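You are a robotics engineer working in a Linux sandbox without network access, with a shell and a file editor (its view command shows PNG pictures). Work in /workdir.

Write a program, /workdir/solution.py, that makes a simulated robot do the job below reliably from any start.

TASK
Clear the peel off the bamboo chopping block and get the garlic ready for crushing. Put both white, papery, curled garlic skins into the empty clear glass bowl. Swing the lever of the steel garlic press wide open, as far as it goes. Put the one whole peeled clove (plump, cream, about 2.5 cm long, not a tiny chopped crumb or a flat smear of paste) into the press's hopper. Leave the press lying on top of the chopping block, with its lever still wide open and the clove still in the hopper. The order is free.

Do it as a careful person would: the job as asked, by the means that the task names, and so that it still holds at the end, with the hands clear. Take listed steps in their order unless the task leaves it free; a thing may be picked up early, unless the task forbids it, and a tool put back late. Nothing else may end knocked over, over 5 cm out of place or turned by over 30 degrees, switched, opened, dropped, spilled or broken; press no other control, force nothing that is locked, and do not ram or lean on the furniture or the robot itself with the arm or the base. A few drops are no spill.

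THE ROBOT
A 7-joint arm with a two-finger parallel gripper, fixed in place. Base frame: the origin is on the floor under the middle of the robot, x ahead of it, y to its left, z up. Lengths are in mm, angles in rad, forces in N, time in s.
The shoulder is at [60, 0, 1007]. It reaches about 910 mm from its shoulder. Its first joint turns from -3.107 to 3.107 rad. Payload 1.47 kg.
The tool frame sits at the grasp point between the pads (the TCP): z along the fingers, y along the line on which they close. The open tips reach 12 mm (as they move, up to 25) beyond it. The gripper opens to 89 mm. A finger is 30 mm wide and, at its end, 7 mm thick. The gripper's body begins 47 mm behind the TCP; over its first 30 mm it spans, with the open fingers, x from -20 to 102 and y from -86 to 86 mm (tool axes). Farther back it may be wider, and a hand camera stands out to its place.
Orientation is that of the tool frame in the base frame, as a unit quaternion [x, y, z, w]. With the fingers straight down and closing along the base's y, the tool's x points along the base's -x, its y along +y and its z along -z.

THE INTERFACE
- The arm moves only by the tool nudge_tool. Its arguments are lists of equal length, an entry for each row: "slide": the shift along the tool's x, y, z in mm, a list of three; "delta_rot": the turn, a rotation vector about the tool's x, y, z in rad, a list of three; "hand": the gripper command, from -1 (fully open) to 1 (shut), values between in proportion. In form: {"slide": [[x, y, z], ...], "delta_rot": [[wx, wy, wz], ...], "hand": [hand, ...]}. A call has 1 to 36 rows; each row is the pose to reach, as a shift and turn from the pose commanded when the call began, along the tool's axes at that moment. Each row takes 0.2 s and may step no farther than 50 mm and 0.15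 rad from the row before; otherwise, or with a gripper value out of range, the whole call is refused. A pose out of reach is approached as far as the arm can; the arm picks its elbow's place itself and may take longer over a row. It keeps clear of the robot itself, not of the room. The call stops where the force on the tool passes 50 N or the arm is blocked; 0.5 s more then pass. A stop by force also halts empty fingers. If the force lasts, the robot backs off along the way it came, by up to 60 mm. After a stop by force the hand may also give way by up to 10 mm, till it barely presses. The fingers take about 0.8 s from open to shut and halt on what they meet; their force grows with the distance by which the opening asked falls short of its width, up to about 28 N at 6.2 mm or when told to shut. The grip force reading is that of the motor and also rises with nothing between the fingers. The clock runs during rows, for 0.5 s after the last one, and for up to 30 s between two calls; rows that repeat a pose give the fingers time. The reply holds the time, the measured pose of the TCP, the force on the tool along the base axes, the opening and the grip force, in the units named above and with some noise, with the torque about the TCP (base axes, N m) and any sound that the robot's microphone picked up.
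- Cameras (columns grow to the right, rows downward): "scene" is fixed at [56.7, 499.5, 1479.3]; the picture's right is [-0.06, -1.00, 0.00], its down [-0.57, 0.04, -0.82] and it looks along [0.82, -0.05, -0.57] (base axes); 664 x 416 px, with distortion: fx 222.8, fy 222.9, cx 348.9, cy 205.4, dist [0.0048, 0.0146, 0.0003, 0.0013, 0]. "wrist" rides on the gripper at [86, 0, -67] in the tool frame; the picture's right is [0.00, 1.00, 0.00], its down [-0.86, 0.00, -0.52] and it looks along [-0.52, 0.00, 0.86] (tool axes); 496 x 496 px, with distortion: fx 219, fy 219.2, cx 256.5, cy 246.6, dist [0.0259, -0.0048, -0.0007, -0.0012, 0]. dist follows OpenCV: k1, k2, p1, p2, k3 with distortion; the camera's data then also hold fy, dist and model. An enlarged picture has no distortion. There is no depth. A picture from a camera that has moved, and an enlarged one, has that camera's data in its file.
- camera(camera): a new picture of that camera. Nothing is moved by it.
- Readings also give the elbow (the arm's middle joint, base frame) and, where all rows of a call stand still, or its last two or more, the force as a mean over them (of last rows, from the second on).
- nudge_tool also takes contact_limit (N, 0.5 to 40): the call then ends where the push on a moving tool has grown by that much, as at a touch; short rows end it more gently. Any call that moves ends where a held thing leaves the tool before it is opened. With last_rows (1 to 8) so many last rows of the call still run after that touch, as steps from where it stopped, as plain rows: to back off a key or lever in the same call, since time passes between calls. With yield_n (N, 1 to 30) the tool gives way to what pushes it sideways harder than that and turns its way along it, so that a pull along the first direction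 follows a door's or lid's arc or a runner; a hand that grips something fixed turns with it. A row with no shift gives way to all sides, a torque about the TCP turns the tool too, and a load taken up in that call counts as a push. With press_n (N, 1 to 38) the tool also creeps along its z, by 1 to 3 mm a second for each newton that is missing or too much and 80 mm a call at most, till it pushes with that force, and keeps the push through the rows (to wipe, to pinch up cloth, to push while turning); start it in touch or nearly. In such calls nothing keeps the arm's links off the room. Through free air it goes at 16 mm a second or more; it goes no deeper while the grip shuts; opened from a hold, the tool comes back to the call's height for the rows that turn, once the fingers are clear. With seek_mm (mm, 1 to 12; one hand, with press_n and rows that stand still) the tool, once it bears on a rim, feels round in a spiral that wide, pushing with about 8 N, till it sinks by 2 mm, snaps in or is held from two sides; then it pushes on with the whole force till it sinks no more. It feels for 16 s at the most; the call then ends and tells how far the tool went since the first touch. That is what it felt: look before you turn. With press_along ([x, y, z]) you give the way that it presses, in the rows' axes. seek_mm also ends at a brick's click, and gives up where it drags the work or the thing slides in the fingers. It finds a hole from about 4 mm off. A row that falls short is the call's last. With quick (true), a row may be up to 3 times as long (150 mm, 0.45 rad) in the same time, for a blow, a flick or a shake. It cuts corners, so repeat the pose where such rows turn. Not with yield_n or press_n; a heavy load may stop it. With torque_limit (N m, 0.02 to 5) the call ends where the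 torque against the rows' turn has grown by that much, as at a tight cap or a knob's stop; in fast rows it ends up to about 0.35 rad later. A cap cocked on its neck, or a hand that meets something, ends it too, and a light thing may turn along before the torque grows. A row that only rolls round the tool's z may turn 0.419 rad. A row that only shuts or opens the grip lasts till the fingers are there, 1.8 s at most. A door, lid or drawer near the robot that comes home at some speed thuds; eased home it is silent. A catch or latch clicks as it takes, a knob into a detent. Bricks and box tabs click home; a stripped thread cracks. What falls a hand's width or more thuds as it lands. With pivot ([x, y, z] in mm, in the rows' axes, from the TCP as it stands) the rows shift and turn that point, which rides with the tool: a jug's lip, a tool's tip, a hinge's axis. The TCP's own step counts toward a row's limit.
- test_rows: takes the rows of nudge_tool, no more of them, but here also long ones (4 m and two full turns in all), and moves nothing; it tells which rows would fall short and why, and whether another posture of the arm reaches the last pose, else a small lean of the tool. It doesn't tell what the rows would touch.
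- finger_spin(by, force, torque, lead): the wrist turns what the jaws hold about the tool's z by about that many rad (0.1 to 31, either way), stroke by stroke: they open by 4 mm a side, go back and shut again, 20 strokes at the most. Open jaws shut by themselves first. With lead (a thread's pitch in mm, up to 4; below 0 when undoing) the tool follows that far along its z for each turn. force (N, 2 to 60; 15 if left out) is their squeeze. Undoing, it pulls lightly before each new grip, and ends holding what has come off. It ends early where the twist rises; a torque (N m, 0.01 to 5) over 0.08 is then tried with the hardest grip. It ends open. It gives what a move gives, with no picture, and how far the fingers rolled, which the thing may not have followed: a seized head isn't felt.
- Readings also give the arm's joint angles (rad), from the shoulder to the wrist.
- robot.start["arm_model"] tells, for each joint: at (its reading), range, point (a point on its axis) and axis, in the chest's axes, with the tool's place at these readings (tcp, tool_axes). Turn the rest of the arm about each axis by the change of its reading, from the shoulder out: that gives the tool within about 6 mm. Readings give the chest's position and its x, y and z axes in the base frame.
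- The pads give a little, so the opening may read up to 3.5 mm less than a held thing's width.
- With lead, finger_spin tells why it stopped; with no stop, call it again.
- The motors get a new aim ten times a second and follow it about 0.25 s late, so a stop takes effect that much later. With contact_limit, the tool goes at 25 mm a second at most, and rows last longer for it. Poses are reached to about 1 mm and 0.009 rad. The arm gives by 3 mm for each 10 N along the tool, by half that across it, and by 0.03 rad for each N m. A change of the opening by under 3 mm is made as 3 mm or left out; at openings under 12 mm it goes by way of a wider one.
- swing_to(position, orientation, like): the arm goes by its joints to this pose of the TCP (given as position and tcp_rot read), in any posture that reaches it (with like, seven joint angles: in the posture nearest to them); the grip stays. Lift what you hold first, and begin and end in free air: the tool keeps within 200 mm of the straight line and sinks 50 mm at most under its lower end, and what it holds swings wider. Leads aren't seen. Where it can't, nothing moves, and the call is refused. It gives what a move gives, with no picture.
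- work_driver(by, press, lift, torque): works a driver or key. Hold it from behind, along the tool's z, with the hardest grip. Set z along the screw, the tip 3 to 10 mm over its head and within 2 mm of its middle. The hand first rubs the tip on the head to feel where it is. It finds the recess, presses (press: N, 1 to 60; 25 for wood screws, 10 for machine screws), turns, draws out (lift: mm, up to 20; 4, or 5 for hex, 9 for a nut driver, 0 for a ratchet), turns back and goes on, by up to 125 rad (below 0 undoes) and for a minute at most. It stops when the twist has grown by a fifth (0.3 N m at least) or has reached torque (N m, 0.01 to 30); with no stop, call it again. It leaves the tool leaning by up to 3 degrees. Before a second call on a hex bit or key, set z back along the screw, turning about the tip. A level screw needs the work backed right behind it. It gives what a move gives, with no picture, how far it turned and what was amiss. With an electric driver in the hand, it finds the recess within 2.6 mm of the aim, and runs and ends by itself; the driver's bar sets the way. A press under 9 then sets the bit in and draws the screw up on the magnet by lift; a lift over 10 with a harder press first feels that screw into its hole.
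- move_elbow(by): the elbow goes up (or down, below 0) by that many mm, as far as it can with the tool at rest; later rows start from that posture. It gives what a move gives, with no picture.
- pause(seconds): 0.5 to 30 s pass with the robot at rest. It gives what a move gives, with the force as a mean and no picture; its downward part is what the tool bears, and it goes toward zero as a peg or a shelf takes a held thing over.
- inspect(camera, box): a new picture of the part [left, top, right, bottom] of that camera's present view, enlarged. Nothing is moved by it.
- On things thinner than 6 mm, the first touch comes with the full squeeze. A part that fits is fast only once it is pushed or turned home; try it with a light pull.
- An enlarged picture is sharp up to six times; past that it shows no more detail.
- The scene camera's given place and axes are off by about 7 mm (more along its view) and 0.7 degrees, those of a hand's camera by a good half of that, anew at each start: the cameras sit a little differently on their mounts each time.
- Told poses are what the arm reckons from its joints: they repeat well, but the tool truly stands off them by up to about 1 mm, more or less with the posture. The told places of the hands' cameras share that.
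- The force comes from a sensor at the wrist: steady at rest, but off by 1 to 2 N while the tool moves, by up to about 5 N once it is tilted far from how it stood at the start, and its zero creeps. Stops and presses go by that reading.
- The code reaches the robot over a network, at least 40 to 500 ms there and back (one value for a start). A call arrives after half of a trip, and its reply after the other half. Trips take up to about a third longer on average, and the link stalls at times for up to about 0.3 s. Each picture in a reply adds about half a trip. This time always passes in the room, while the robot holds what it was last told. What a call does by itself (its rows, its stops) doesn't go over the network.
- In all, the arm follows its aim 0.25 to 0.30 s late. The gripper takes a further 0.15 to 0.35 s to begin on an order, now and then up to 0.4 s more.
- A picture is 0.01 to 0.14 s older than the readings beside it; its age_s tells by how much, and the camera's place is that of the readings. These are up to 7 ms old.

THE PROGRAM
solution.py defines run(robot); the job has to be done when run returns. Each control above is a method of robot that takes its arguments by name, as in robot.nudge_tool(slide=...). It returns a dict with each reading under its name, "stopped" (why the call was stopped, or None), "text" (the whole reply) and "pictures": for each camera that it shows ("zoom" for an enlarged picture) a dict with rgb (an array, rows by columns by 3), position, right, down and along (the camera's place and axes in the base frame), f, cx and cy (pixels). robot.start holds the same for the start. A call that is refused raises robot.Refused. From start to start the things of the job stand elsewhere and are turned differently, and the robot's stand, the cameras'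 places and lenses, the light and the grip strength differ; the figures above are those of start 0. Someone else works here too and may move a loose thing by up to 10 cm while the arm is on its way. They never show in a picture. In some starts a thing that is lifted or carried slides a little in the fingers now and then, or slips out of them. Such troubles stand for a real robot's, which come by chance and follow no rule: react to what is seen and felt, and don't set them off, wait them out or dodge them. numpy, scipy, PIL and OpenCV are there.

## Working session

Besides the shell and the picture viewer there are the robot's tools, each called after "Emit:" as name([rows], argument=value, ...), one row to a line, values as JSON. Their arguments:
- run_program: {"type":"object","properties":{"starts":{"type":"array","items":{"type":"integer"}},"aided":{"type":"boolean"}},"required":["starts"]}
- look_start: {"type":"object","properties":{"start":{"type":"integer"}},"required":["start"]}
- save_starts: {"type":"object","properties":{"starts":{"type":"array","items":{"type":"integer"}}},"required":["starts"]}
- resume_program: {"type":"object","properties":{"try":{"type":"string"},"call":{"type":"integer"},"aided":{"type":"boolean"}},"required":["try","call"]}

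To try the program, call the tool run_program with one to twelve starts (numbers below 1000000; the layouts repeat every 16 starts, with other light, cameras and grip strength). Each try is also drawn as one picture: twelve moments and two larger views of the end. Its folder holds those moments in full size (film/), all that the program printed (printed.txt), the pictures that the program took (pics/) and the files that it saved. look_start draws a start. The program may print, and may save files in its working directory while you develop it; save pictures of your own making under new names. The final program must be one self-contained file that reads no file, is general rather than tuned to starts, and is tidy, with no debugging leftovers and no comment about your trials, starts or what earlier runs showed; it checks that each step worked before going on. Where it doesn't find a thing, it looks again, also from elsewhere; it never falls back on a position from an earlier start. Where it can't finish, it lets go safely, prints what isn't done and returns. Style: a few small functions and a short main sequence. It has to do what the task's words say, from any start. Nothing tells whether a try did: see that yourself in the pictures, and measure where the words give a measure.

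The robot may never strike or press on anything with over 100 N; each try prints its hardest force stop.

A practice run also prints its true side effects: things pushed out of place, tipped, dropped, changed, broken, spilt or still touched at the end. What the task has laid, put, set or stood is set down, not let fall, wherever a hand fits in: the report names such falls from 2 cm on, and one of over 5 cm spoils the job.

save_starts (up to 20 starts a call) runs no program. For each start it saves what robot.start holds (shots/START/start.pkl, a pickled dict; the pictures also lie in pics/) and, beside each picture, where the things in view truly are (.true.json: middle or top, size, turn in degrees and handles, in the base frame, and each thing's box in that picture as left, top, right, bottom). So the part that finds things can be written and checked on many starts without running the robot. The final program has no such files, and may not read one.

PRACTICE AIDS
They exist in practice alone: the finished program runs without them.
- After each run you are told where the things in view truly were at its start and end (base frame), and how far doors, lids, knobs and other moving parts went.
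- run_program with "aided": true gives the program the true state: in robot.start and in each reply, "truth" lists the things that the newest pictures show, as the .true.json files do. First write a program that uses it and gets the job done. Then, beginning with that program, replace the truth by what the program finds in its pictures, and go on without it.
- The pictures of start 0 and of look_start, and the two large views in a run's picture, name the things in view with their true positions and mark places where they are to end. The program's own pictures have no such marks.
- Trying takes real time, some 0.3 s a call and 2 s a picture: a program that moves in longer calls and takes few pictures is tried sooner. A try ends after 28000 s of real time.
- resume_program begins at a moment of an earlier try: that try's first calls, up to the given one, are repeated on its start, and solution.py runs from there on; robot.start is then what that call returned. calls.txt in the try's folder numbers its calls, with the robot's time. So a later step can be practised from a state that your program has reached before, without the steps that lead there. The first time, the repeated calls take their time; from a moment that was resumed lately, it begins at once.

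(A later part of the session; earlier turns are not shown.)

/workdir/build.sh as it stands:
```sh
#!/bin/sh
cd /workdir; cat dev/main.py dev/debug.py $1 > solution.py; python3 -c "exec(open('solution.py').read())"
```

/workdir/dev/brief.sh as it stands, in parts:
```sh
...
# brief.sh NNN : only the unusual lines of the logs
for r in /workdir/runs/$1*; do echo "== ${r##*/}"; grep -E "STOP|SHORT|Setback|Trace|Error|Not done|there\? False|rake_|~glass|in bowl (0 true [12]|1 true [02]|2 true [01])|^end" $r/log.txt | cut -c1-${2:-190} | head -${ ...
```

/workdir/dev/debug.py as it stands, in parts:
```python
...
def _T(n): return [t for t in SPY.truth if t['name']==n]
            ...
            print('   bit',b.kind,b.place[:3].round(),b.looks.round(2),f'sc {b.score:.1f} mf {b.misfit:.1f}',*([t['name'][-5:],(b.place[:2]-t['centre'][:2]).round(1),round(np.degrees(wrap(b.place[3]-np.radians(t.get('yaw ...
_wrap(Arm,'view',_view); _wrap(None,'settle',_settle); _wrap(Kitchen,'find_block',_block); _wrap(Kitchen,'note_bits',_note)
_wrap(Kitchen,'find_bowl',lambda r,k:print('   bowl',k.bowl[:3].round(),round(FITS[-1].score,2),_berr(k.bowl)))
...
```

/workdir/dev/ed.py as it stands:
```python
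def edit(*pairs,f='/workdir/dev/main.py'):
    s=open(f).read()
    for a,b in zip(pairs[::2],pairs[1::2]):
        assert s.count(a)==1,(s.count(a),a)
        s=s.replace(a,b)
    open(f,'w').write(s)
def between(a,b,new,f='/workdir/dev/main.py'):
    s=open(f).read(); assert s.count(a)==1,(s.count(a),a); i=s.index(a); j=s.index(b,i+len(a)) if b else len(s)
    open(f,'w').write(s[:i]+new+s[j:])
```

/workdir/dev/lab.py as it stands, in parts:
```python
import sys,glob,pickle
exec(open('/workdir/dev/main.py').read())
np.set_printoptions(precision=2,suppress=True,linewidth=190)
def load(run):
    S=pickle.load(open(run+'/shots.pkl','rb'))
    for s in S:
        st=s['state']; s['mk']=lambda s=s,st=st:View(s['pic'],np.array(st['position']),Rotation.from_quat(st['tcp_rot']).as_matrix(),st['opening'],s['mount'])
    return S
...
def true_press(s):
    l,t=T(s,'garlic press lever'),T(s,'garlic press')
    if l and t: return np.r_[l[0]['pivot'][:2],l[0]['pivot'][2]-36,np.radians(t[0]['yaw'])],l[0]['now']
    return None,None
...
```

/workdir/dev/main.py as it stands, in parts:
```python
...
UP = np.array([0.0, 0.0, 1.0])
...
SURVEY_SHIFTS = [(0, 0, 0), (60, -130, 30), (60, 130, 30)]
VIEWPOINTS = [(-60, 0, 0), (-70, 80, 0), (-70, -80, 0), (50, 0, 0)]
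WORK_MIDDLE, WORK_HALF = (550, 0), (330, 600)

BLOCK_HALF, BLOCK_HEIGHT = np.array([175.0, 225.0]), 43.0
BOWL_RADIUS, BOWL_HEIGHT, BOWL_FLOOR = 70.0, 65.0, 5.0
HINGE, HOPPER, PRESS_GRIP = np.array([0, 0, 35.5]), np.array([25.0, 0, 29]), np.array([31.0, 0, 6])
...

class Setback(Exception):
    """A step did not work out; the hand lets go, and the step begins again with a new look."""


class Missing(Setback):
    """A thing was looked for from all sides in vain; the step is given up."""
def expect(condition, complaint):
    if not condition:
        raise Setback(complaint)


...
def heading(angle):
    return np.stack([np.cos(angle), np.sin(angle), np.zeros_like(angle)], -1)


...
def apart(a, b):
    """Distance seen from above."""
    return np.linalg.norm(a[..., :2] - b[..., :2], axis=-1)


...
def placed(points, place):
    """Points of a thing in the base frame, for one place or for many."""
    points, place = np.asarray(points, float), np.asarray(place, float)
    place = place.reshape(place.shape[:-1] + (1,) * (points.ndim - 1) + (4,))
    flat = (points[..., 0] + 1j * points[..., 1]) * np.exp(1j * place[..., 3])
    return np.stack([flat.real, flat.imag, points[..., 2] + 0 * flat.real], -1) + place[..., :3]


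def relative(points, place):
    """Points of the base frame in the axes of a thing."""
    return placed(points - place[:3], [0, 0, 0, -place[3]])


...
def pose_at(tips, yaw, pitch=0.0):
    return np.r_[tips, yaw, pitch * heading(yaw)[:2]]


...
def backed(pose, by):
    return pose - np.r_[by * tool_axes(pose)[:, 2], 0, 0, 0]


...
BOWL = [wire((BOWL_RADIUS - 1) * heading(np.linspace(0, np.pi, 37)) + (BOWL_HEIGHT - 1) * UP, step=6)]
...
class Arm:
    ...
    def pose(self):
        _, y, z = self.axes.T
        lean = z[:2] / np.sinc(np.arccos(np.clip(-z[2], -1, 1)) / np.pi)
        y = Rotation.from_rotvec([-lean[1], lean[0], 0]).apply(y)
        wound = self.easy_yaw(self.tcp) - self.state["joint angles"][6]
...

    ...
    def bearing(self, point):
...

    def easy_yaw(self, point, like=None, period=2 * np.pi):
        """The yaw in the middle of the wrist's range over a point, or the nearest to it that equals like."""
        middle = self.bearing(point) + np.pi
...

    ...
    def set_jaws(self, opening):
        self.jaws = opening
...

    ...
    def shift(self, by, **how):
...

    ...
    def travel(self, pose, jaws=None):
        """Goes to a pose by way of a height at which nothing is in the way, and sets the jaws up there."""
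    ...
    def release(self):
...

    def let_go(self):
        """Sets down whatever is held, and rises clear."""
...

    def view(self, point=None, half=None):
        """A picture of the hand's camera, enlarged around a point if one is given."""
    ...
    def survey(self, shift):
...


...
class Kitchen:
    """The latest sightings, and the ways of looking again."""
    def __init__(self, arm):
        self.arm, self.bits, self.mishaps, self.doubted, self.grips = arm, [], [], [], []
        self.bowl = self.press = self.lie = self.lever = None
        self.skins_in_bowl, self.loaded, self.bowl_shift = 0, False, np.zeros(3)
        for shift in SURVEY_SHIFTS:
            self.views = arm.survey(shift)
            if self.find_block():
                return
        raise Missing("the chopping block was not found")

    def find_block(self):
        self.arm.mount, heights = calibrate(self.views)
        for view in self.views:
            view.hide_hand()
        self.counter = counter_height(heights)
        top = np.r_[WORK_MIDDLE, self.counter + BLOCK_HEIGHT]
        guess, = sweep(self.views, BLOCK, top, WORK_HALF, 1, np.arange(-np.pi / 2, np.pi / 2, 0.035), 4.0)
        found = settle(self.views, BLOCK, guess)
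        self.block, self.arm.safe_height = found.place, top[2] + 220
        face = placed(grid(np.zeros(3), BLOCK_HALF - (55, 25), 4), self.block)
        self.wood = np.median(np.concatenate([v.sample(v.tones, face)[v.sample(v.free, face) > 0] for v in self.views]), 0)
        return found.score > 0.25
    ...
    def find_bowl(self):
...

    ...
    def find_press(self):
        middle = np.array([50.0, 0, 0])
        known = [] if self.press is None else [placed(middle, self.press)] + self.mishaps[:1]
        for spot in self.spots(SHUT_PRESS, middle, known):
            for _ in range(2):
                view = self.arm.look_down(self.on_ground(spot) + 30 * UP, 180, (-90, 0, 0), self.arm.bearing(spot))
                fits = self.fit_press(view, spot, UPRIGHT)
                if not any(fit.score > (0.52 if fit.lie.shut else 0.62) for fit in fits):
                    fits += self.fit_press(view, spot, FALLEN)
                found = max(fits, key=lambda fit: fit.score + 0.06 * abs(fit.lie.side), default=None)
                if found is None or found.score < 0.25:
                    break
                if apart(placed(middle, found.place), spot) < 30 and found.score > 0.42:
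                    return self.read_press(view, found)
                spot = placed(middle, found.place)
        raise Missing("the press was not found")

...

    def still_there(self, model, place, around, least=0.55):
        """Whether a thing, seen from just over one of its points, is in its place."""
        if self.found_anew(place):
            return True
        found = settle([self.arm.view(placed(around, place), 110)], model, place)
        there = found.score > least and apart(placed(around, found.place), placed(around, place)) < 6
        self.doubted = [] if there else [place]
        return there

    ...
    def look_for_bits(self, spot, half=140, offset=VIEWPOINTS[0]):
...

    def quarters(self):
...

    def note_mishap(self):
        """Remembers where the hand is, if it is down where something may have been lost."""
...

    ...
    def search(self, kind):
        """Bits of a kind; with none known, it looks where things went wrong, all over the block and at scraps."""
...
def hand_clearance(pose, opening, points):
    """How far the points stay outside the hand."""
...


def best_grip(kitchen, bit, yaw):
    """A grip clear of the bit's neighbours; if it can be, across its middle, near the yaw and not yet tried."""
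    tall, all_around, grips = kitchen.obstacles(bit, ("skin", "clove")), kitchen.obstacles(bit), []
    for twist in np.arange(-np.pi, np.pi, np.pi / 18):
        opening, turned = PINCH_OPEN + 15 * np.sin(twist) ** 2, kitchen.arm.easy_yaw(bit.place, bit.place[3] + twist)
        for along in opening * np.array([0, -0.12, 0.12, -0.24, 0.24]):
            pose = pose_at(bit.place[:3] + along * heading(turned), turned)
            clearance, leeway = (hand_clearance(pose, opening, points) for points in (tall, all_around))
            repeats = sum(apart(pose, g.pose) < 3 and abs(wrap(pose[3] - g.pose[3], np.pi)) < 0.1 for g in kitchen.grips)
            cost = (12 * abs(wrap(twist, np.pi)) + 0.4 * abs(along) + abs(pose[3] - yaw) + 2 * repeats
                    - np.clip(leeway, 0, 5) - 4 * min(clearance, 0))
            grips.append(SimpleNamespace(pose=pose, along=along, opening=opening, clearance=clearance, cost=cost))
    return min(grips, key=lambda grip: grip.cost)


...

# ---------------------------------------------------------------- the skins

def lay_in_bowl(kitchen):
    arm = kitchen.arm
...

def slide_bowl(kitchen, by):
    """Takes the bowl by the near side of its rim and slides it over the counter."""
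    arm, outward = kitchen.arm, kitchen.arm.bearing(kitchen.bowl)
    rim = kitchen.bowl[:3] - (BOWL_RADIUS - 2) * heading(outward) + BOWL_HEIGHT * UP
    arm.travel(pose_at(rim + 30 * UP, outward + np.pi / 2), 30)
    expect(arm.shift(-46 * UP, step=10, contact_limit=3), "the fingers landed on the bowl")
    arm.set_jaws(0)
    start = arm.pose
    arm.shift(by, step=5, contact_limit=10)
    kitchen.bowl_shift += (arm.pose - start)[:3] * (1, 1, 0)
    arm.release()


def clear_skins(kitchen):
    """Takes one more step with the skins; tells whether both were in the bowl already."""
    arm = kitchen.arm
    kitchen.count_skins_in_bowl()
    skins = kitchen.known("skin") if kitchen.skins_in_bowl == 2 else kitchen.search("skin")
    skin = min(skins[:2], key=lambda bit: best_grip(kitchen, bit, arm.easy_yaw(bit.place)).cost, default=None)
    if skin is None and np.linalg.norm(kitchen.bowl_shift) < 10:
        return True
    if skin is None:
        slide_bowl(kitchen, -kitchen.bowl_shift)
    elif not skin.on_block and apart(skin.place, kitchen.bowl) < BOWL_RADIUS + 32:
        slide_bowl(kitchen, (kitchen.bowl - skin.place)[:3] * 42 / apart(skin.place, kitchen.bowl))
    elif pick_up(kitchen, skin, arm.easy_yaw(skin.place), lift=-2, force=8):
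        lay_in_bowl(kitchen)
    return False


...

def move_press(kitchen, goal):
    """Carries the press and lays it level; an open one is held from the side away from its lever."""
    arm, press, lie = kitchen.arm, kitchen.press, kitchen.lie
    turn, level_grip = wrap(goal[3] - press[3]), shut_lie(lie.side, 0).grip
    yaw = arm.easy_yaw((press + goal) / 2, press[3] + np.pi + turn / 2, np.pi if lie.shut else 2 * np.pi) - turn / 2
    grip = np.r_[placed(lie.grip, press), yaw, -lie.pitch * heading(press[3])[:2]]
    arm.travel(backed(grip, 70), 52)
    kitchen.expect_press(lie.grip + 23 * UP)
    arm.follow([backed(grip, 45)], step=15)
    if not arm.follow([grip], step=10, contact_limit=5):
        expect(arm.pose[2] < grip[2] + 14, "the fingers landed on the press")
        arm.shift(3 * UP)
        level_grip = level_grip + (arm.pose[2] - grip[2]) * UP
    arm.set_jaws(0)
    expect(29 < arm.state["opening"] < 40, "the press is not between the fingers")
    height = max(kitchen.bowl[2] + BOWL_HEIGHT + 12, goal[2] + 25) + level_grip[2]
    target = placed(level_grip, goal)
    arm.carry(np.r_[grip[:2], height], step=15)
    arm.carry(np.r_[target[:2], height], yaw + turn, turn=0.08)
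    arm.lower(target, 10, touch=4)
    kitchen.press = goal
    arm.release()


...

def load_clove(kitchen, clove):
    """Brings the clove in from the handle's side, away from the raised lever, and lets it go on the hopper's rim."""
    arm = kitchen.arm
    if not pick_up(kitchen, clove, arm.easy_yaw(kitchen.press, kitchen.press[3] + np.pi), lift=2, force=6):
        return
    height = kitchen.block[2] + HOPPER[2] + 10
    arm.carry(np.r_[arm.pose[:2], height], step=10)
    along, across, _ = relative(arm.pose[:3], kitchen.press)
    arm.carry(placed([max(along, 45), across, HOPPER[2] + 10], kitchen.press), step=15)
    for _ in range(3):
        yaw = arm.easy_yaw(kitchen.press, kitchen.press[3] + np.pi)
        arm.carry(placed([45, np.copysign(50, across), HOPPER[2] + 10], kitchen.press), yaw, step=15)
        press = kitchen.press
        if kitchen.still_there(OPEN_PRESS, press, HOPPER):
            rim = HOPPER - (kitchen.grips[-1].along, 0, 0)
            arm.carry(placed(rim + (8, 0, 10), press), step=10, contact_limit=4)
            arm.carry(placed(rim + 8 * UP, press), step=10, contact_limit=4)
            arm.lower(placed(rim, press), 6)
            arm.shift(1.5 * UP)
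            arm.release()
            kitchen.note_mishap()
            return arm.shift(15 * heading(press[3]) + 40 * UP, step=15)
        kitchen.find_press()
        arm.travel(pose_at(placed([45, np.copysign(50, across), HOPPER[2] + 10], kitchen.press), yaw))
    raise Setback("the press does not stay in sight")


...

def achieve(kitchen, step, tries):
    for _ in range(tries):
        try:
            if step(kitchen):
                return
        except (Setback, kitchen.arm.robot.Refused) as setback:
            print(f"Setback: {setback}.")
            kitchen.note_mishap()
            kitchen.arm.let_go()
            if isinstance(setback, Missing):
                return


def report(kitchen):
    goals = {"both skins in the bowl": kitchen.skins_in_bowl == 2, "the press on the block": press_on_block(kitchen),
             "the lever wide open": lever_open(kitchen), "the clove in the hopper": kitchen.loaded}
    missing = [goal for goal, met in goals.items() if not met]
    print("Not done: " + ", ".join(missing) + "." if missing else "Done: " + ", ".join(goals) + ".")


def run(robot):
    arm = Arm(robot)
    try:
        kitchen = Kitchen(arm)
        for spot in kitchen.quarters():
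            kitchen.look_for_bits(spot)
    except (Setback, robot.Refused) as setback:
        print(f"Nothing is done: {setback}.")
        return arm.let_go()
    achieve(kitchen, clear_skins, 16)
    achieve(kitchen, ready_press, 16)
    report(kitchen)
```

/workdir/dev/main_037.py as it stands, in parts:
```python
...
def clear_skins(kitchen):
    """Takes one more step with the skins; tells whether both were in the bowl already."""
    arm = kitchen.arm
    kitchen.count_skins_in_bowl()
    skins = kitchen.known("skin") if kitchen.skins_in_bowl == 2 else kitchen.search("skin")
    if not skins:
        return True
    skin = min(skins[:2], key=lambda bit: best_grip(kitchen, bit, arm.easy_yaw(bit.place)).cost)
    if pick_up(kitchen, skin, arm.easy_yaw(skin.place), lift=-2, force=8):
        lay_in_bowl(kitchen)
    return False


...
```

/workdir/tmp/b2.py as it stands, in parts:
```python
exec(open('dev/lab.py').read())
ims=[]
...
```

View /workdir/tmp/m.png

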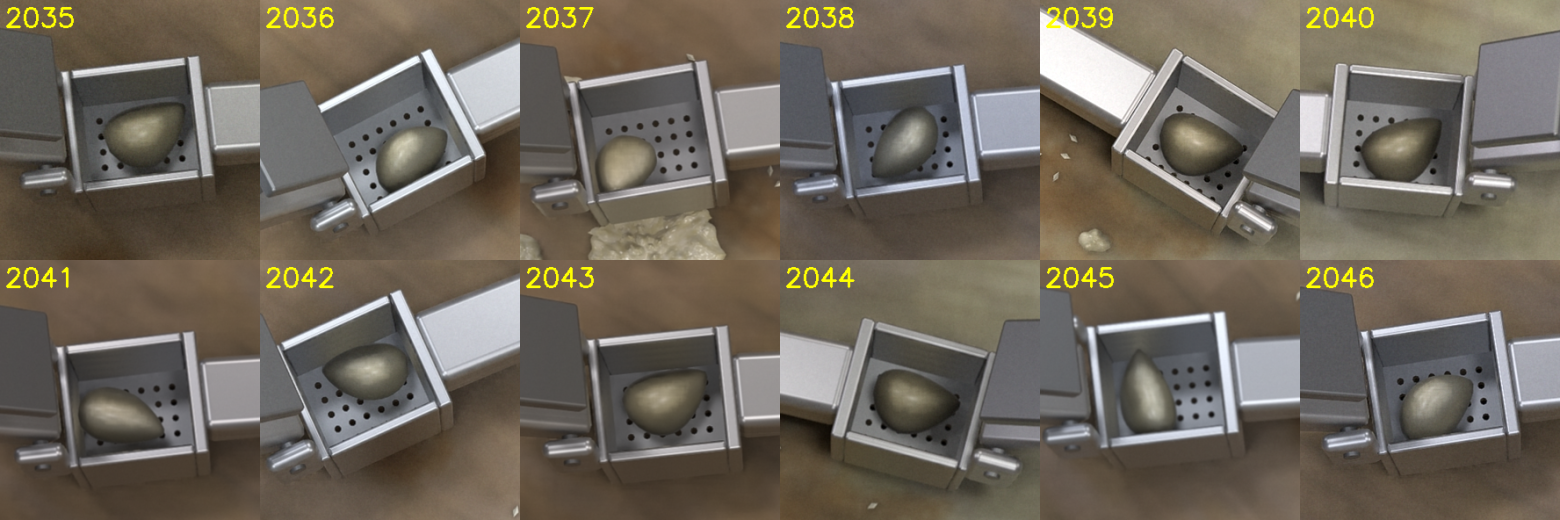

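```bash
cd /workdir; cat > tmp/c.py <<'E'
exec(open('dev/lab.py').read())
import re
out=[]
for r in sorted(glob.glob('runs/03[4-9]_*')+glob.glob('runs/040_*')):
    S=load(r)
    k=[i for i,s in enumerate(S) if s['tag']=='still_there' and 'load_clove' in s['stack']]
    if not k: continue
    a=S[k[-1]]; b=[s for s in S[k[-1]:] if s['tag']=='read_press']
    if not b: continue
    pa,_=true_press(a); pb,_=true_press(b[0])
    if pa is None or pb is None: continue
    L=[l for l in open(r+'/log.txt') if l.startswith('   lower')][-1]
    xyz=np.array(re.search(r'\[(.*?)\]',L).group(1).split(),float)
    out.append((relative(xyz,pa)[0].round(1),relative(pb[:3],pa)[0].round(1),r[5:8]+'_'+r[-4:]))
for o in sorted(out): print(*o,end=' | ')
print()
# bowl shifts during press carries
for r in sorted(glob.glob('runs/03[4-6]_*')+glob.glob('runs/040_*')):
    t=open(r+'/log.txt').read()
    if 'move_press' in t and '~glass' in t[t.index('move_press'):]: print(r,[l.strip() for l in t[t.index('move_press'):].split('\n') if '~glass' in l])
E
python3 tmp/c.py
```

```text
13.7 -11.6 040_2045 | 23.2 -2.0 034_2006 | 23.4 -1.4 039_2031 | 23.4 -1.0 036_2028 | 23.4 -1.0 036_2032 | 23.7 -0.8 038_2020 | 23.8 -2.1 040_2037 | 23.8 -2.0 035_2022 | 23.8 -1.4 037_2029 | 23.8 0.0 034_2009 | 23.9 -1.4 036_2029 | 24.0 0.0 037_2020 | 24.1 -2.0 034_2011 | 24.1 -1.7 035_2014 | 24.1 -1.4 035_2013 | 24.1 -0.9 036_2026 | 24.1 -0.8 035_2018 | 24.1 -0.4 035_2020 | 24.2 -2.0 036_2021 | 24.2 -1.0 034_2008 | 24.3 -1.0 034_2005 | 24.3 -1.0 035_2012 | 24.3 -1.0 040_2044 | 24.4 -1.0 039_2029 | 24.4 -1.0 040_2039 | 24.4 0.0 040_2040 | 24.5 -1.0 034_2001 | 24.5 -1.0 039_2022 | 24.5 -0.9 034_2010 | 24.5 -0.7 034_2003 | 24.5 0.0 036_2027 | 24.6 -1.3 040_2036 | 24.6 0.0 035_2016 | 24.6 0.0 040_2035 | 24.7 -1.2 036_2024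 | 24.7 -0.8 035_2023 | 24.8 -0.8 035_2021 | 24.9 -1.0 038_2027 | 24.9 0.0 034_2004 | 24.9 0.0 036_2031 | 25.0 -1.0 035_2017 | 25.0 0.0 034_2007 | 25.0 0.0 040_2041 | 25.1 -1.4 036_2033 | 25.1 -1.4 040_2043 | 25.2 -0.8 034_2002 | 25.2 0.0 036_2025 | 25.3 0.0 035_2015 | 25.4 0.0 040_2038 | 25.5 0.0 035_2019 | 25.6 -0.8 037_2033 | 25.6 0.0 036_2030 | 25.6 0.0 036_2034 | 25.6 0.0 040_2042 | 25.6 0.0 040_2046 | 25.7 -1.0 039_2024 | 26.0 0.0 034_2000 | 33.6 0.0 038_2024 | 33.8 0.0 038_2033 | 154.7 0.0 037_2027 | 176.2 0.0 037_2024 | 
runs/040_start2039 ['~glass scraps bowl now (604.0, -67.0, 913.0) [(-67.0, 0)]']
runs/040_start2042 ['~glass scraps bowl now (571.0, -273.0, 913.0) [(161.0, 0)]']
```

```bash
cd /workdir; cat > tmp/e.py <<'E'
exec(open('/workdir/dev/ed.py').read())
edit('''        for along in opening * np.array([0, -0.12, 0.12, -0.24, 0.24]):''','''        for along in opening * np.array(GRIP_OFFSETS[bit.kind]):''')
edit('''

class Setback(Exception):''','''# How far along it the fingers may stand, in shares of their opening; ahead of the clove they would meet the lever.
GRIP_OFFSETS = {"skin": (0, -0.12, 0.12, -0.24, 0.24), "clove": (0, -0.12, -0.24)}


class Setback(Exception):''')
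edit('''            rim = HOPPER - (kitchen.grips[-1].along, 0, 0)''','''            rim = HOPPER + (1 - kitchen.grips[-1].along, 0, 0)''')
E
python3 tmp/e.py
cat > tmp/f3.py <<'E'

_carry=Arm.carry
def carry(arm,*a,**k):
    _carry(arm,*a,**k); arm.view()
    print('Done droop',arm.pose[:3].round(),[(t['centre'],t['tilt']) for t in _T('garlic press')],[(t['pivot'][2],t['handles'][0][2]) for t in _T('garlic press lever')],[t['centre'] for t in _T('glass scraps bowl')])
Arm.carry=carry
def clear_skins(k): k.find_bowl(); return True
def swing_lever(k): raise Missing('enough')
E
./build.sh tmp/f3.py
```

```text
(no output)
```

Emit:
run_program(starts=[2039,2023,2047], aided=true)

```text
start 2039: the program ran to its end; ended at 89 s after 48 calls; force stops 0; side effects: garlic press lever was not taken as far as it goes; picture: runs/041_start2039/film.png
truly, at the start (base frame, mm): garlic skin middle [637.0, 218.0, 929.0], turned 59.0 degrees; glass scraps bowl middle [597.0, -72.0, 913.0], turned -62.0 degrees; garlic skin middle [559.0, 306.0, 931.0], turned -125.0 degrees; garlic press lever middle [445.0, -243.0, 916.0], turned to -0.0 degrees (shut 0.0, open 140.0); peeled garlic clove middle [518.0, 274.0, 930.0], turned -90.0 degrees; garlic press hopper top [390.0, -261.0, 885.0], turned 18.0 degrees; garlic press middle [450.0, -242.0, 901.0], turned 18.0 degrees; chopping block top top [518.0, 274.0, 923.0], turned -90.0 degrees; kitchen paper sheet middle [490.0, -380.0, 880.0], its own corners [[379.0, -276.0, 880.0], [391.0, -495.0, 880.0], [601.0, -484.0, 880.0], [589.0, -265.0, 880.0]], 100% lying open
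truly, at the end (base frame, mm): garlic skin middle [637.0, 218.0, 929.0], turned 59.0 degrees; glass scraps bowl middle [597.0, -72.0, 913.0], turned -62.0 degrees; garlic skin middle [559.0, 306.0, 931.0], turned -125.0 degrees; garlic press lever middle [445.0, 205.0, 959.0], turned to -0.0 degrees (shut 0.0, open 140.0); peeled garlic clove middle [518.0, 274.0, 930.0], turned -90.0 degrees; garlic press hopper top [440.0, 148.0, 928.0], turned 85.0 degrees; garlic press middle [446.0, 211.0, 944.0], turned 85.0 degrees; chopping block top top [518.0, 274.0, 923.0], turned -90.0 degrees; crumb of garlic middle [402.0, 168.0, 925.0], turned -90.0 degrees; crumb of garlic middle [378.0, 193.0, 925.0], turned -90.0 degrees; garlic paste middle [372.0, 213.0, 925.0]; garlic paste middle [389.0, 252.0, 925.0]; garlic paste middle [360.0, 281.0, 924.0]; crumb of garlic middle [416.0, 298.0, 926.0], turned -90.0 degrees; crumb of garlic middle [404.0, 314.0, 925.0], turned -90.0 degrees; crumb of garlic middle [415.0, 333.0, 927.0], turned -90.0 degrees
truly, parts that move: garlic press lever turns from 0 (shut) to 140 (open) degrees: -0 at the start, -0 to -0 on the way, -0 at the end; top utensil unit drawer slides from 0 (shut) to 475 (open) mm: 0 at the start, 0 to 0 on the way, 0 at the end; second utensil unit drawer slides from 0 (shut) to 475 (open) mm: 0 at the start, 0 to 0 on the way, 0 at the end
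Done droop [ 395. -257.  963.] [([450.0, -240.0, 978.0], 1)] [(993.0, 996.0)] [[597.0, -72.0, 913.0]]
Done droop [438. 155. 963.] [([443.0, 211.0, 977.0], 1)] [(992.0, 996.0)] [[597.0, -72.0, 913.0]]
Setback: enough.
Not done: both skins in the bowl, the lever wide open, the clove in the hopper.
end 88s, 14 pictures, elbow (1201.9, -146.1) q [0.9 1.  0.5 2.4 0.5 1.8 1.8] swings 11 42s

start 2023: the program ran to its end; ended at 91 s after 48 calls; force stops 0; side effects: garlic press lever was not taken as far as it goes; picture: runs/041_start2023/film.png
truly, at the start (base frame, mm): garlic skin middle [637.0, 218.0, 929.0], turned 59.0 degrees; glass scraps bowl middle [597.0, -72.0, 913.0], turned -62.0 degrees; garlic skin middle [559.0, 306.0, 931.0], turned -125.0 degrees; garlic press lever middle [445.0, -243.0, 916.0], turned to -0.0 degrees (shut 0.0, open 140.0); peeled garlic clove middle [518.0, 274.0, 930.0], turned -90.0 degrees; garlic press hopper top [390.0, -261.0, 885.0], turned 18.0 degrees; garlic press middle [450.0, -242.0, 901.0], turned 18.0 degrees; chopping block top top [518.0, 274.0, 923.0], turned -90.0 degrees; kitchen paper sheet middle [490.0, -380.0, 880.0], its own corners [[379.0, -276.0, 880.0], [391.0, -495.0, 880.0], [601.0, -484.0, 880.0], [589.0, -265.0, 880.0]], 100% lying open
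truly, at the end (base frame, mm): garlic skin middle [637.0, 218.0, 929.0], turned 59.0 degrees; glass scraps bowl middle [597.0, -72.0, 913.0], turned -62.0 degrees; garlic skin middle [559.0, 306.0, 931.0], turned -125.0 degrees; garlic press lever middle [453.0, 404.0, 959.0], turned to -0.0 degrees (shut 0.0, open 140.0); peeled garlic clove middle [518.0, 274.0, 930.0], turned -90.0 degrees; garlic press hopper top [407.0, 438.0, 928.0], turned -36.0 degrees; garlic press middle [458.0, 401.0, 944.0], turned -36.0 degrees; chopping block top top [518.0, 274.0, 923.0], turned -90.0 degrees; garlic paste middle [360.0, 281.0, 924.0]; crumb of garlic middle [404.0, 314.0, 925.0], turned -90.0 degrees; crumb of garlic middle [415.0, 333.0, 927.0], turned -90.0 degrees; crumb of garlic middle [416.0, 298.0, 926.0], turned -90.0 degrees; garlic paste middle [389.0, 252.0, 925.0]; garlic paste middle [372.0, 213.0, 925.0]; bamboo chopping block middle [518.0, 274.0, 901.0], turned -90.0 degrees; hob power key middle [445.0, 645.0, 885.0], slid to -0.0 (shut 0.0, open 2.0)
truly, parts that move: garlic press lever turns from 0 (shut) to 140 (open) degrees: -0 at the start, -0 to -0 on the way, -0 at the end; top utensil unit drawer slides from 0 (shut) to 475 (open) mm: 0 at the start, 0 to 0 on the way, 0 at the end; hob power key slides from 0 (shut) to 2 (open) mm: -0 at the start, -0 to -0 on the way, -0 at the end
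Done droop [ 395. -259.  963.] [([449.0, -242.0, 978.0], 1)] [(993.0, 996.0)] [[597.0, -72.0, 913.0]]
Done droop [413. 435. 960.] [([460.0, 401.0, 970.0], 5)] [(992.0, 983.0)] [[597.0, -72.0, 913.0]]
Setback: enough.
Not done: both skins in the bowl, the lever wide open, the clove in the hopper.
end 91s, 14 pictures, elbow (1206.9, -150.1) q [0.9 1.  1.  2.4 0.5 1.9 1.8] swings 11 43s

start 2047: the program ran to its end; ended at 115 s after 49 calls; force stops 0; side effects: garlic press lever was not taken as far as it goes; picture: runs/041_start2047/film.png
truly, at the start (base frame, mm): garlic skin middle [524.0, 351.0, 929.0], turned 130.0 degrees; glass scraps bowl middle [584.0, -68.0, 913.0], turned 94.0 degrees; garlic skin middle [603.0, 240.0, 931.0], turned -80.0 degrees; garlic press lever middle [463.0, -58.0, 916.0], turned to -0.0 degrees (shut 0.0, open 140.0); peeled garlic clove middle [518.0, 274.0, 930.0], turned -90.0 degrees; garlic press hopper top [459.0, -1.0, 885.0], turned -86.0 degrees; garlic press middle [463.0, -64.0, 901.0], turned -86.0 degrees; chopping block top top [518.0, 274.0, 923.0], turned -90.0 degrees
truly, at the end (base frame, mm): garlic skin middle [524.0, 351.0, 929.0], turned 130.0 degrees; glass scraps bowl middle [584.0, -68.0, 913.0], turned 94.0 degrees; garlic skin middle [603.0, 240.0, 931.0], turned -80.0 degrees; garlic press lever middle [445.0, 203.0, 959.0], turned to -0.0 degrees (shut 0.0, open 140.0); peeled garlic clove middle [518.0, 274.0, 930.0], turned -90.0 degrees; garlic press hopper top [440.0, 146.0, 928.0], turned 85.0 degrees; garlic press middle [446.0, 209.0, 944.0], turned 85.0 degrees; chopping block top top [518.0, 274.0, 923.0], turned -90.0 degrees; crumb of garlic middle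 [402.0, 168.0, 925.0], turned -90.0 degrees; crumb of garlic middle [378.0, 193.0, 925.0], turned -90.0 degrees; garlic paste middle [372.0, 213.0, 925.0]; garlic paste middle [389.0, 252.0, 925.0]; garlic paste middle [360.0, 281.0, 924.0]; crumb of garlic middle [416.0, 298.0, 926.0], turned -90.0 degrees; crumb of garlic middle [404.0, 314.0, 925.0], turned -90.0 degrees; crumb of garlic middle [415.0, 333.0, 927.0], turned -90.0 degrees
truly, parts that move: garlic press lever turns from 0 (shut) to 140 (open) degrees: -0 at the start, -0 to -0 on the way, -0 at the end
Done droop [458.  -9. 963.] [([463.0, -64.0, 977.0], 0)] [(992.0, 996.0)] [[584.0, -68.0, 913.0]]
Done droop [440. 152. 963.] [([445.0, 209.0, 977.0], 0)] [(993.0, 996.0)] [[584.0, -68.0, 913.0]]
Setback: enough.
Not done: both skins in the bowl, the lever wide open, the clove in the hopper.
end 115s, 14 pictures, elbow (1186.0, -176.9) q [0.9 1.1 0.4 2.4 0.4 1.8 1.8] swings 12 59s
```

```bash
cd /workdir; cat > tmp/e.py <<'E'
exec(open('/workdir/dev/ed.py').read())
src=open('/workdir/dev/main.py').read()
a=src.index('def slide_bowl'); b=src.index('def clear_skins')
edit(src[a:b],'')
edit('''# ---------------------------------------------------------------- the skins

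''','''# ---------------------------------------------------------------- the bowl and the skins

def slide_bowl(kitchen, by):
    """Takes the bowl by the near side of its rim and slides it over the counter."""
    arm, outward = kitchen.arm, kitchen.arm.bearing(kitchen.bowl)
    rim = kitchen.bowl[:3] - (BOWL_RADIUS - 2) * heading(outward) + BOWL_HEIGHT * UP
    arm.travel(pose_at(rim + 30 * UP, outward + np.pi / 2), 30)
    expect(arm.shift(-46 * UP, step=10, contact_limit=3), "the fingers landed on the bowl")
    arm.set_jaws(0)
    start = arm.pose
    arm.shift(np.r_[by, 0], step=5, contact_limit=10)
    kitchen.bowl_shift += (arm.pose - start)[:2]
    arm.release()
    kitchen.find_bowl()


def make_room(kitchen, point):
    slide_bowl(kitchen, (kitchen.bowl[:2] - point[:2]) * 42 / apart(kitchen.bowl, point))


def return_bowl(kitchen):
    """Slides the bowl back if it was slid aside; tells whether it stood in its place already."""
    if np.linalg.norm(kitchen.bowl_shift) < 10:
        return True
    kitchen.find_bowl()
    slide_bowl(kitchen, -kitchen.bowl_shift)
    return False


''')
edit('''0, False, np.zeros(3)''','''0, False, np.zeros(2)''')
edit('''    skin = min(skins[:2], key=lambda bit: best_grip(kitchen, bit, arm.easy_yaw(bit.place)).cost, default=None)
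    if skin is None and np.linalg.norm(kitchen.bowl_shift) < 10:
        return True
    if skin is None:
        slide_bowl(kitchen, -kitchen.bowl_shift)
    elif not skin.on_block and apart(skin.place, kitchen.bowl) < BOWL_RADIUS + 32:
        slide_bowl(kitchen, (kitchen.bowl - skin.place)[:3] * 42 / apart(skin.place, kitchen.bowl))
''','''    if not skins:
        return True
    skin = min(skins[:2], key=lambda bit: best_grip(kitchen, bit, arm.easy_yaw(bit.place)).cost)
    if not skin.on_block and apart(skin.place, kitchen.bowl) < BOWL_RADIUS + 32:
        make_room(kitchen, skin.place)
''')
edit('''    arm.travel(backed(grip, 70), 52)
''','''    if hand_clearance(grip, 52, placed(BOWL[0][:, 0, :3], kitchen.bowl)) < -15:
        kitchen.find_bowl()
        if apart(grip, kitchen.bowl) < BOWL_RADIUS + 48:
            return make_room(kitchen, grip)
    arm.travel(backed(grip, 70), 52)
''')
edit('''BOWL_HEIGHT + 12, goal[2] + 25)''','''BOWL_HEIGHT + 20, goal[2] + 25)''')
edit('''    achieve(kitchen, ready_press, 16)
''','''    achieve(kitchen, ready_press, 16)
    achieve(kitchen, return_bowl, 3)
''')
E
python3 tmp/e.py; cat > tmp/c.py <<'E'
exec(open('dev/lab.py').read())
import re
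seen={}
for r in sorted(glob.glob('runs/03[4-6]_*')+glob.glob('runs/040_*')):
    S=load(r)
    for s in S:
        if s['tag']=='still_there' and 'move_press' in s['stack']:
            K=s['kitchen']; st=s['state']; ax=Rotation.from_quat(st['tcp_rot']).as_matrix()
            grip=np.r_[placed(PRESS_GRIP,K['press']),np.arctan2(-ax[0,1],ax[1,1]),0,0]
            c=hand_clearance(grip,52,placed(BOWL[0][:,0,:3],K['bowl']))
            if c<25: print(r,int(r[-4:])%16,round(c),round(apart(grip,K['bowl'])))
E
python3 tmp/c.py
```

```text
runs/034_start2006 6 10 144
runs/034_start2009 9 0 125
runs/035_start2015 15 9 138
runs/035_start2022 6 11 145
runs/036_start2025 9 0 125
runs/036_start2031 15 9 139
runs/040_start2038 6 11 145
runs/040_start2041 9 -1 125
runs/040_start2042 10 -14 104
runs/040_start2042 10 -14 111
```

```bash
cd /workdir; cat > tmp/e.py <<'E'
exec(open('/workdir/dev/ed.py').read())
edit('''    if hand_clearance(grip, 52, placed(BOWL[0][:, 0, :3], kitchen.bowl)) < -15:
        kitchen.find_bowl()
        if apart(grip, kitchen.bowl) < BOWL_RADIUS + 48:
            return make_room(kitchen, grip)
''','''    if hand_clearance(grip, 52, placed(BOWL[0][:, 0, :3], kitchen.bowl)) < -8:
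        return make_room(kitchen, grip)
''')
edit('''    slide_bowl(kitchen, (kitchen.bowl[:2] - point[:2]) * 42 / apart(kitchen.bowl, point))
''','''    """Slides the bowl away from a point, unless a new look shows that it has been moved already."""
    before = kitchen.bowl
    kitchen.find_bowl()
    if apart(before, kitchen.bowl) < 10:
        slide_bowl(kitchen, (before[:2] - point[:2]) * 42 / apart(before, point))
''')
E
python3 tmp/e.py; cat dev/inject2.py | head -60; cat tmp/f1.py | tail -12
```

```text
# ======== practice only: puts the press into awkward lies on its first carry ========
_carry=Arm.carry; N=[0]
def clear_skins(k):
    k.find_bowl(); return True
def carry(arm,tips,yaw=None,**how):
    if 'move_press' in [f.name for f in traceback.extract_stack()]: N[0]+=1
    if N[0]<0 or yaw is None or 'move_press' not in [f.name for f in traceback.extract_stack()]: return _carry(arm,tips,yaw,**how)
    N[0]=-99; k=KIT; key=min(MODES,key=lambda p:apart(np.array(p),k.press)); mode,roll=MODES[key]
    head=k.press[3]
    if mode!='flat':
        edge=placed([-60,-BLOCK_HALF[1],0],k.block); want=-np.pi/2+0.3 if mode=='hopper' else np.pi/2+0.3
        tips=np.r_[edge[:2]+(0,8 if mode=='hopper' else -85),arm.pose[2]]
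        turn=wrap(want-head); cand=[t for t in(turn,turn-2*np.pi,turn+2*np.pi)]
        turn=min(cand,key=lambda t:abs(arm.pose[3]+t-arm.easy_yaw(tips))); _carry(arm,tips,arm.pose[3]+turn); head=want
    p=arm.pose; p[4:]=roll*heading(head+np.pi/2)[:2]; arm.follow([p])
    arm.shift(-70*UP,step=5,contact_limit=2)
    arm.set_jaws(60); arm.shift(-60*arm.axes[:,2]); p=arm.pose; p[2]+=60; p[4:]=0; arm.follow([p])
    print('   INJECTED',mode,roll,arm.pose.round(1)); arm.follow([pose_at(np.r_[tips[:2] if mode!='flat' else k.press[:2],k.block[2]+95],arm.pose[3])])
    raise Setback('injected')
Arm.carry=carry
    if mode!='flat':
        edge=placed([-60,-BLOCK_HALF[1],0],k.block); want=-np.pi/2+0.3 if mode=='hopper' else np.pi/2+0.3
        tips=np.r_[edge[:2]+(0,8 if mode=='hopper' else -85),arm.pose[2]]
        turn=wrap(want-head); cand=[t for t in(turn,turn-2*np.pi,turn+2*np.pi)]
        turn=min(cand,key=lambda t:abs(arm.pose[3]+t-arm.easy_yaw(tips))); _carry(arm,tips,arm.pose[3]+turn); head=want
    p=arm.pose; p[4:]=roll*heading(head+np.pi/2)[:2]; arm.follow([p])
    arm.shift(-70*UP,step=5,contact_limit=2)
    arm.set_jaws(60); arm.shift(-60*arm.axes[:,2]); p=arm.pose; p[2]+=60; p[4:]=0; arm.follow([p])
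    print('   INJECTED',mode,roll,arm.pose.round(1)); arm.follow([pose_at(np.r_[tips[:2] if mode!='flat' else k.press[:2],k.block[2]+95],arm.pose[3])])
    raise Setback('injected')
Arm.carry=carry
MODES={(366,-269):('handle',0.9),(443,-134):('hopper',0),(523,-188):('hopper',-0.9),(464,-370):('handle',0)}
```

```bash
cd /workdir; cat > tmp/f4.py <<'E'

_mp=move_press; N=[0]
def move_press(k,goal):
    N[0]+=1
    if N[0]>1: return _mp(k,goal)
    a=np.pi+0.35; hop=k.bowl[:3]+104*heading(a); h=a+np.pi/2
    _mp(k,np.r_[hop-31*heading(h),h]); print('   INJECTED')
def clear_skins(k): k.find_bowl(); return True
E
./build.sh tmp/f4.py
```

```text
(no output)
```

Emit:
run_program(starts=[2042,2037], aided=true)

```text
start 2042: the program ran to its end; ended at 208 s after 101 calls; force stops 0; side effects: none; picture: runs/042_start2042/film.png
truly, at the start (base frame, mm): garlic skin middle [495.0, 187.0, 929.0], turned 110.0 degrees; glass scraps bowl middle [559.0, -265.0, 913.0], turned 165.0 degrees; garlic skin middle [618.0, 182.0, 931.0], turned 145.0 degrees; garlic press lever middle [376.0, -197.0, 916.0], turned to -0.0 degrees (shut 0.0, open 140.0); peeled garlic clove middle [467.0, 124.0, 930.0], turned -90.0 degrees; garlic press hopper top [419.0, -158.0, 885.0], turned -138.0 degrees; garlic press middle [372.0, -200.0, 901.0], turned -138.0 degrees; chopping block top top [468.0, 124.0, 923.0], turned -90.0 degrees; crumb of garlic middle [351.0, 18.0, 925.0], turned -90.0 degrees; crumb of garlic middle [328.0, 43.0, 925.0], turned -90.0 degrees; garlic paste middle [322.0, 63.0, 925.0]; garlic paste middle [339.0, 102.0, 925.0]; crumb of garlic middle [366.0, 148.0, 926.0], turned -90.0 degrees; garlic paste middle [310.0, 131.0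, 924.0]; crumb of garlic middle [354.0, 164.0, 925.0], turned -90.0 degrees; crumb of garlic middle [365.0, 183.0, 927.0], turned -90.0 degrees
truly, at the end (base frame, mm): garlic skin middle [495.0, 187.0, 929.0], turned 110.0 degrees; glass scraps bowl middle [559.0, -265.0, 913.0], turned 165.0 degrees; garlic skin middle [618.0, 182.0, 931.0], turned 145.0 degrees; garlic press lever middle [452.0, -94.0, 1012.0], turned to 140.0 degrees (shut 0.0, open 140.0); peeled garlic clove middle [486.0, -20.0, 935.0], turned -46.0 degrees; garlic press hopper top [489.0, -13.0, 927.0], turned 65.0 degrees; garlic press middle [515.0, 44.0, 944.0], turned 65.0 degrees; chopping block top top [468.0, 124.0, 923.0], turned -90.0 degrees; crumb of garlic middle [351.0, 18.0, 925.0], turned -90.0 degrees; crumb of garlic middle [328.0, 43.0, 925.0], turned -90.0 degrees; garlic paste middle [322.0, 63.0, 925.0]; garlic paste middle [339.0, 102.0, 925.0]; garlic paste middle [310.0, 131.0, 924.0]; crumb of garlic middle [366.0, 148.0, 926.0], turned -90.0 degrees; crumb of garlic middle [354.0, 164.0, 925.0], turned -90.0 degrees; crumb of garlic middle [365.0, 183.0, 927.0], turned -90.0 degrees
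truly, parts that move: garlic press lever turns from 0 (shut) to 140 (open) degrees: -0 at the start, -0 to 140 on the way, 140 at the end; hob power key slides from 0 (shut) to 2 (open) mm: -0 at the start, -0 to -0 on the way, -0 at the end
Setback: the press is no longer where it was.
Not done: both skins in the bowl.
end 193s, 23 pictures, elbow (1107.9, 274.9) q [1.  1.3 1.5 2.5 0.5 2.2 2.2] swings 17 81s

start 2037: the program ran to its end; ended at 316 s after 133 calls; force stops 0; side effects: none; picture: runs/042_start2037/film.png
truly, at the start (base frame, mm): garlic skin middle [645.0, 269.0, 929.0], turned -99.0 degrees; glass scraps bowl middle [631.0, -16.0, 913.0], turned 39.0 degrees; garlic skin middle [446.0, 177.0, 931.0], turned 130.0 degrees; garlic press lever middle [422.0, -163.0, 916.0], turned to -0.0 degrees (shut 0.0, open 140.0); peeled garlic clove middle [568.0, 324.0, 930.0], turned -90.0 degrees; garlic press hopper top [429.0, -106.0, 885.0], turned -98.0 degrees; garlic press middle [421.0, -168.0, 901.0], turned -98.0 degrees; chopping block top top [568.0, 324.0, 923.0], turned -90.0 degrees; crumb of garlic middle [452.0, 218.0, 925.0], turned -90.0 degrees; crumb of garlic middle [428.0, 243.0, 925.0], turned -90.0 degrees; garlic paste middle [422.0, 263.0, 925.0]; garlic paste middle [439.0, 301.0, 925.0]; garlic paste middle [410.0, 331.0, 924.0]; crumb of garlic middle [466.0, 348.0, 926.0], turned -90.0 degrees; crumb of garlic middle [454.0, 364.0, 925.0], turned -90.0 degrees; bamboo chopping block middle [568.0, 324.0, 901.0], turned -90.0 degrees
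truly, at the end (base frame, mm): garlic skin middle [645.0, 269.0, 929.0], turned -99.0 degrees; glass scraps bowl middle [631.0, -86.0, 913.0], turned 40.0 degrees; garlic skin middle [446.0, 177.0, 931.0], turned 130.0 degrees; garlic press lever middle [532.0, 85.0, 1012.0], turned to 140.0 degrees (shut 0.0, open 140.0); peeled garlic clove middle [526.0, 175.0, 933.0], turned 6.0 degrees; garlic press hopper top [525.0, 173.0, 927.0], turned 94.0 degrees; garlic press middle [520.0, 236.0, 944.0], turned 94.0 degrees; chopping block top top [568.0, 324.0, 923.0], turned -90.0 degrees; silicone spatula middle [795.0, -120.0, 886.0], turned 91.0 degrees; kitchen paper sheet middle [540.0, -330.0, 880.0], its own corners [[429.0, -226.0, 880.0], [441.0, -445.0, 880.0], [651.0, -434.0, 880.0], [639.0, -215.0, 880.0]], 100% lying open; crumb of garlic middle [452.0, 218.0, 925.0], turned -90.0 degrees; crumb of garlic middle [428.0, 243.0, 925.0], turned -90.0 degrees; garlic paste middle [422.0, 263.0, 925.0]; ramekin middle [860.0, -285.0, 903.0], turned -90.0 degrees
truly, parts that move: garlic press lever turns from 0 (shut) to 140 (open) degrees: -0 at the start, -0 to 140 on the way, 140 at the end; top utensil unit drawer slides from 0 (shut) to 475 (open) mm: 0 at the start, 0 to 0 on the way, 0 at the end
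Not done: both skins in the bowl.
end 315s, 27 pictures, elbow (1112.1, 186.0) q [1.3 1.1 0.8 2.5 1.4 2.3 2.2] swings 26 141s
```

```bash
cd /workdir; for s in 2042 2037; do cut -c1-150 runs/042_start$s/log.txt | grep -v "   bit " | awk '/INJECTED/{f=1} f' | grep -v "lower\|pinch\|there\|clove" | head -30; done
```

```text
   INJECTED
      ~garlic press now (554.0, -106.0, 901.0) [(-70.0, 0)]
   press [523.82 -23.01 879.96   5.07] 0.55 0.33 lie 0 0 lever 0 loaded False err [-0.1  0.1] 0.6deg true lever -0.0 tilt 0
[95s #44] move_press [438.02 353.85 922.96   5.39]
   bowl [636. -14. 880.] 0.87 [0.5 0.8]
[102s #47] slide_bowl [39.25 14.95]
      ~glass scraps bowl now (671.0, 0.0, 913.0) [(39.0, 0)]
   bowl [671.   0. 880.] 0.8 [-0.2  0. ]
   press [523.93 -22.8  879.96   5.07] 0.55 0.34 lie 0 0 lever 0 loaded False err [-0.2  0.2] 0.4deg true lever -0.0 tilt 0
[129s #60] move_press [527.86 143.78 922.96   1.65]
      ~glass scraps bowl now (673.0, -75.0, 913.0) [(39.0, 0)]
      ~garlic press now (520.0, 232.0, 944.0) [(95.0, 0)]
   press [527.   146.11 922.96   1.65] 0.56 0.38 lie 0 0 lever 0 loaded False err [ 2.1 -0.4] -0.6deg true lever -0.0 tilt 0
[169s #75] swing_lever
   press [526.38 148.71 922.96   1.64] 0.59 0.43 lie 0 0 lever 140 loaded False err [0.8 0.6] 0.2deg true lever 140.0 tilt 0
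[204s #88] straddle
   press [526.49 148.58 922.96   1.64] 0.61 0.36 lie 0 0 lever 140 loaded True err [0.6 0.6] 0.2deg true lever 140.0 tilt 0
   bowl [673. -74. 880.] 0.8 [0.2 1.5]
[292s #123] slide_bowl [-38.03 -13.73]
      ~glass scraps bowl now (631.0, -86.0, 913.0) [(40.0, 0)]
   bowl [632. -86. 880.] 0.87 [0.5 0. ]
Not done: both skins in the bowl.
end 315s, 27 pictures, elbow (1112.1, 186.0) q [1.3 1.1 0.8 2.5 1.4 2.3 2.2] swings 26 141s
```

```bash
cd /workdir; cat > tmp/e.py <<'E'
exec(open('/workdir/dev/ed.py').read())
src=open('/workdir/dev/main.py').read()
a=src.index('def achieve'); b=src.index('def report')
edit(src[a:b],'''def achieve(kitchen, step):
    """Repeats a step until a new look shows its goal met; tells whether it came to that."""
    for _ in range(TRIES):
        try:
            if step(kitchen):
                return True
        except (Setback, kitchen.arm.robot.Refused, *UNREADABLE) as setback:
            print(f"Setback: {setback}.")
            kitchen.note_mishap()
            kitchen.arm.let_go()
            if isinstance(setback, Missing):
                break
    return False


''')
edit(src[src.index('def run(robot)'):],'''def run(robot):
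    arm = Arm(robot)
    try:
        kitchen = Kitchen(arm)
    except (Setback, robot.Refused, *UNREADABLE) as setback:
        print(f"Nothing is done: {setback}.")
        return arm.let_go()
    unfinished = [step for step in (clear_skins, ready_press) if not achieve(kitchen, step)]
    for step in unfinished + [return_bowl]:
        achieve(kitchen, step)
    report(kitchen)
''')
edit('''        for shift in SURVEY_SHIFTS:
            self.views = arm.survey(shift)
            if self.find_block():
                return
        raise Missing("the chopping block was not found")

    def find_block(self):
''','''        self.find_block()
        for spot in self.quarters():
            self.look_for_bits(spot)
        self.find_bowl()

    def find_block(self):
        for shift in SURVEY_SHIFTS:
            self.views = self.arm.survey(shift)
            with suppress(*UNREADABLE):
                if self.see_block():
                    return
        raise Missing("the chopping block was not found")

    def see_block(self):
''')
edit('''WORK_MIDDLE, WORK_HALF = (550, 0), (330, 600)
''','''WORK_MIDDLE, WORK_HALF = (550, 0), (330, 600)
TRIES = 16
UNREADABLE = (ValueError, cv2.error)  # what a picture with too little in it raises
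''')
E
python3 tmp/e.py; sed -i "s/_wrap(Kitchen,'find_block',_block)/_wrap(Kitchen,'see_block',_block)/" dev/debug.py; awk 'length>120{print FILENAME":"FNR": "$0}' dev/main.py; python3 -m pyflakes dev/main.py 2>&1 | head
```

```text
dev/main.py:238: HOPPER_SIDES = wire([(7.5, 10, 29), (7.5, 15.5, 29), (42.5, 15.5, 29), (42.5, 10, 29)], [(-6, 15, 40), (6, 15, 40)], step=2.5)
dev/main.py:241:                               wire([(-40, 9.5, 41), (-14, 9.5, 41)], [(191, 9.5, 43), (217, 9.5, 43)], step=5, weight=-1)]),
dev/main.py:246: PRESS_PROFILE = [[[(7.5, 15.5, 29), (7.5, 15.5, 0), (44, 15.5, 0), (44, 15.5, 11)], [(6, 15, 40), (-6, 15, 40), (-6, 15, 24)]],
dev/main.py:289:     field = sum(edge_field(v.sample(v.tones, points), 0.7) * s for v, s in zip(views, seen)) / (sum(seen) + np.float32(0.5))
dev/main.py:357:     return [outlines(cv2.dilate(np.uint8(cores == k), disc(11)))[0] for k in np.flatnonzero((areas > 30) & (areas < 1500))]
dev/main.py:507:             arrived = self.follow([pose_at(tips, self.pose[3] if yaw is None else yaw)], **{"step": 20, "turn": 0.1, **how})
dev/main.py:549:             half = np.clip(half * finder.lens[0, 0] / ((point - finder.position) @ finder.frame[:, 2]), size / 12, size / 2)
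dev/main.py:605:         self.wood = np.median(np.concatenate([v.sample(v.tones, face)[v.sample(v.free, face) > 0] for v in self.views]), 0)
dev/main.py:661:             for guess in [] if lie.pitch and level > self.counter else sweep([view], lie.model, np.r_[spot[:2], level], 150):
dev/main.py:732:                 within = np.abs(bit.place[:2] - spot[:2]).max() < half - 20 and apart(bit.place, self.arm.shoulder) > 220
dev/main.py:815:             repeats = sum(apart(pose, g.pose) < 3 and abs(wrap(pose[3] - g.pose[3], np.pi)) < 0.1 for g in kitchen.grips)
dev/main.py:991:     arc = [np.r_[placed(Rotation.from_euler("x", -side * angle).apply([ROLL_GRIP, -40 * side, 8]), press), yaw, angle * lean]
python3.13: No module named pyflakes
```

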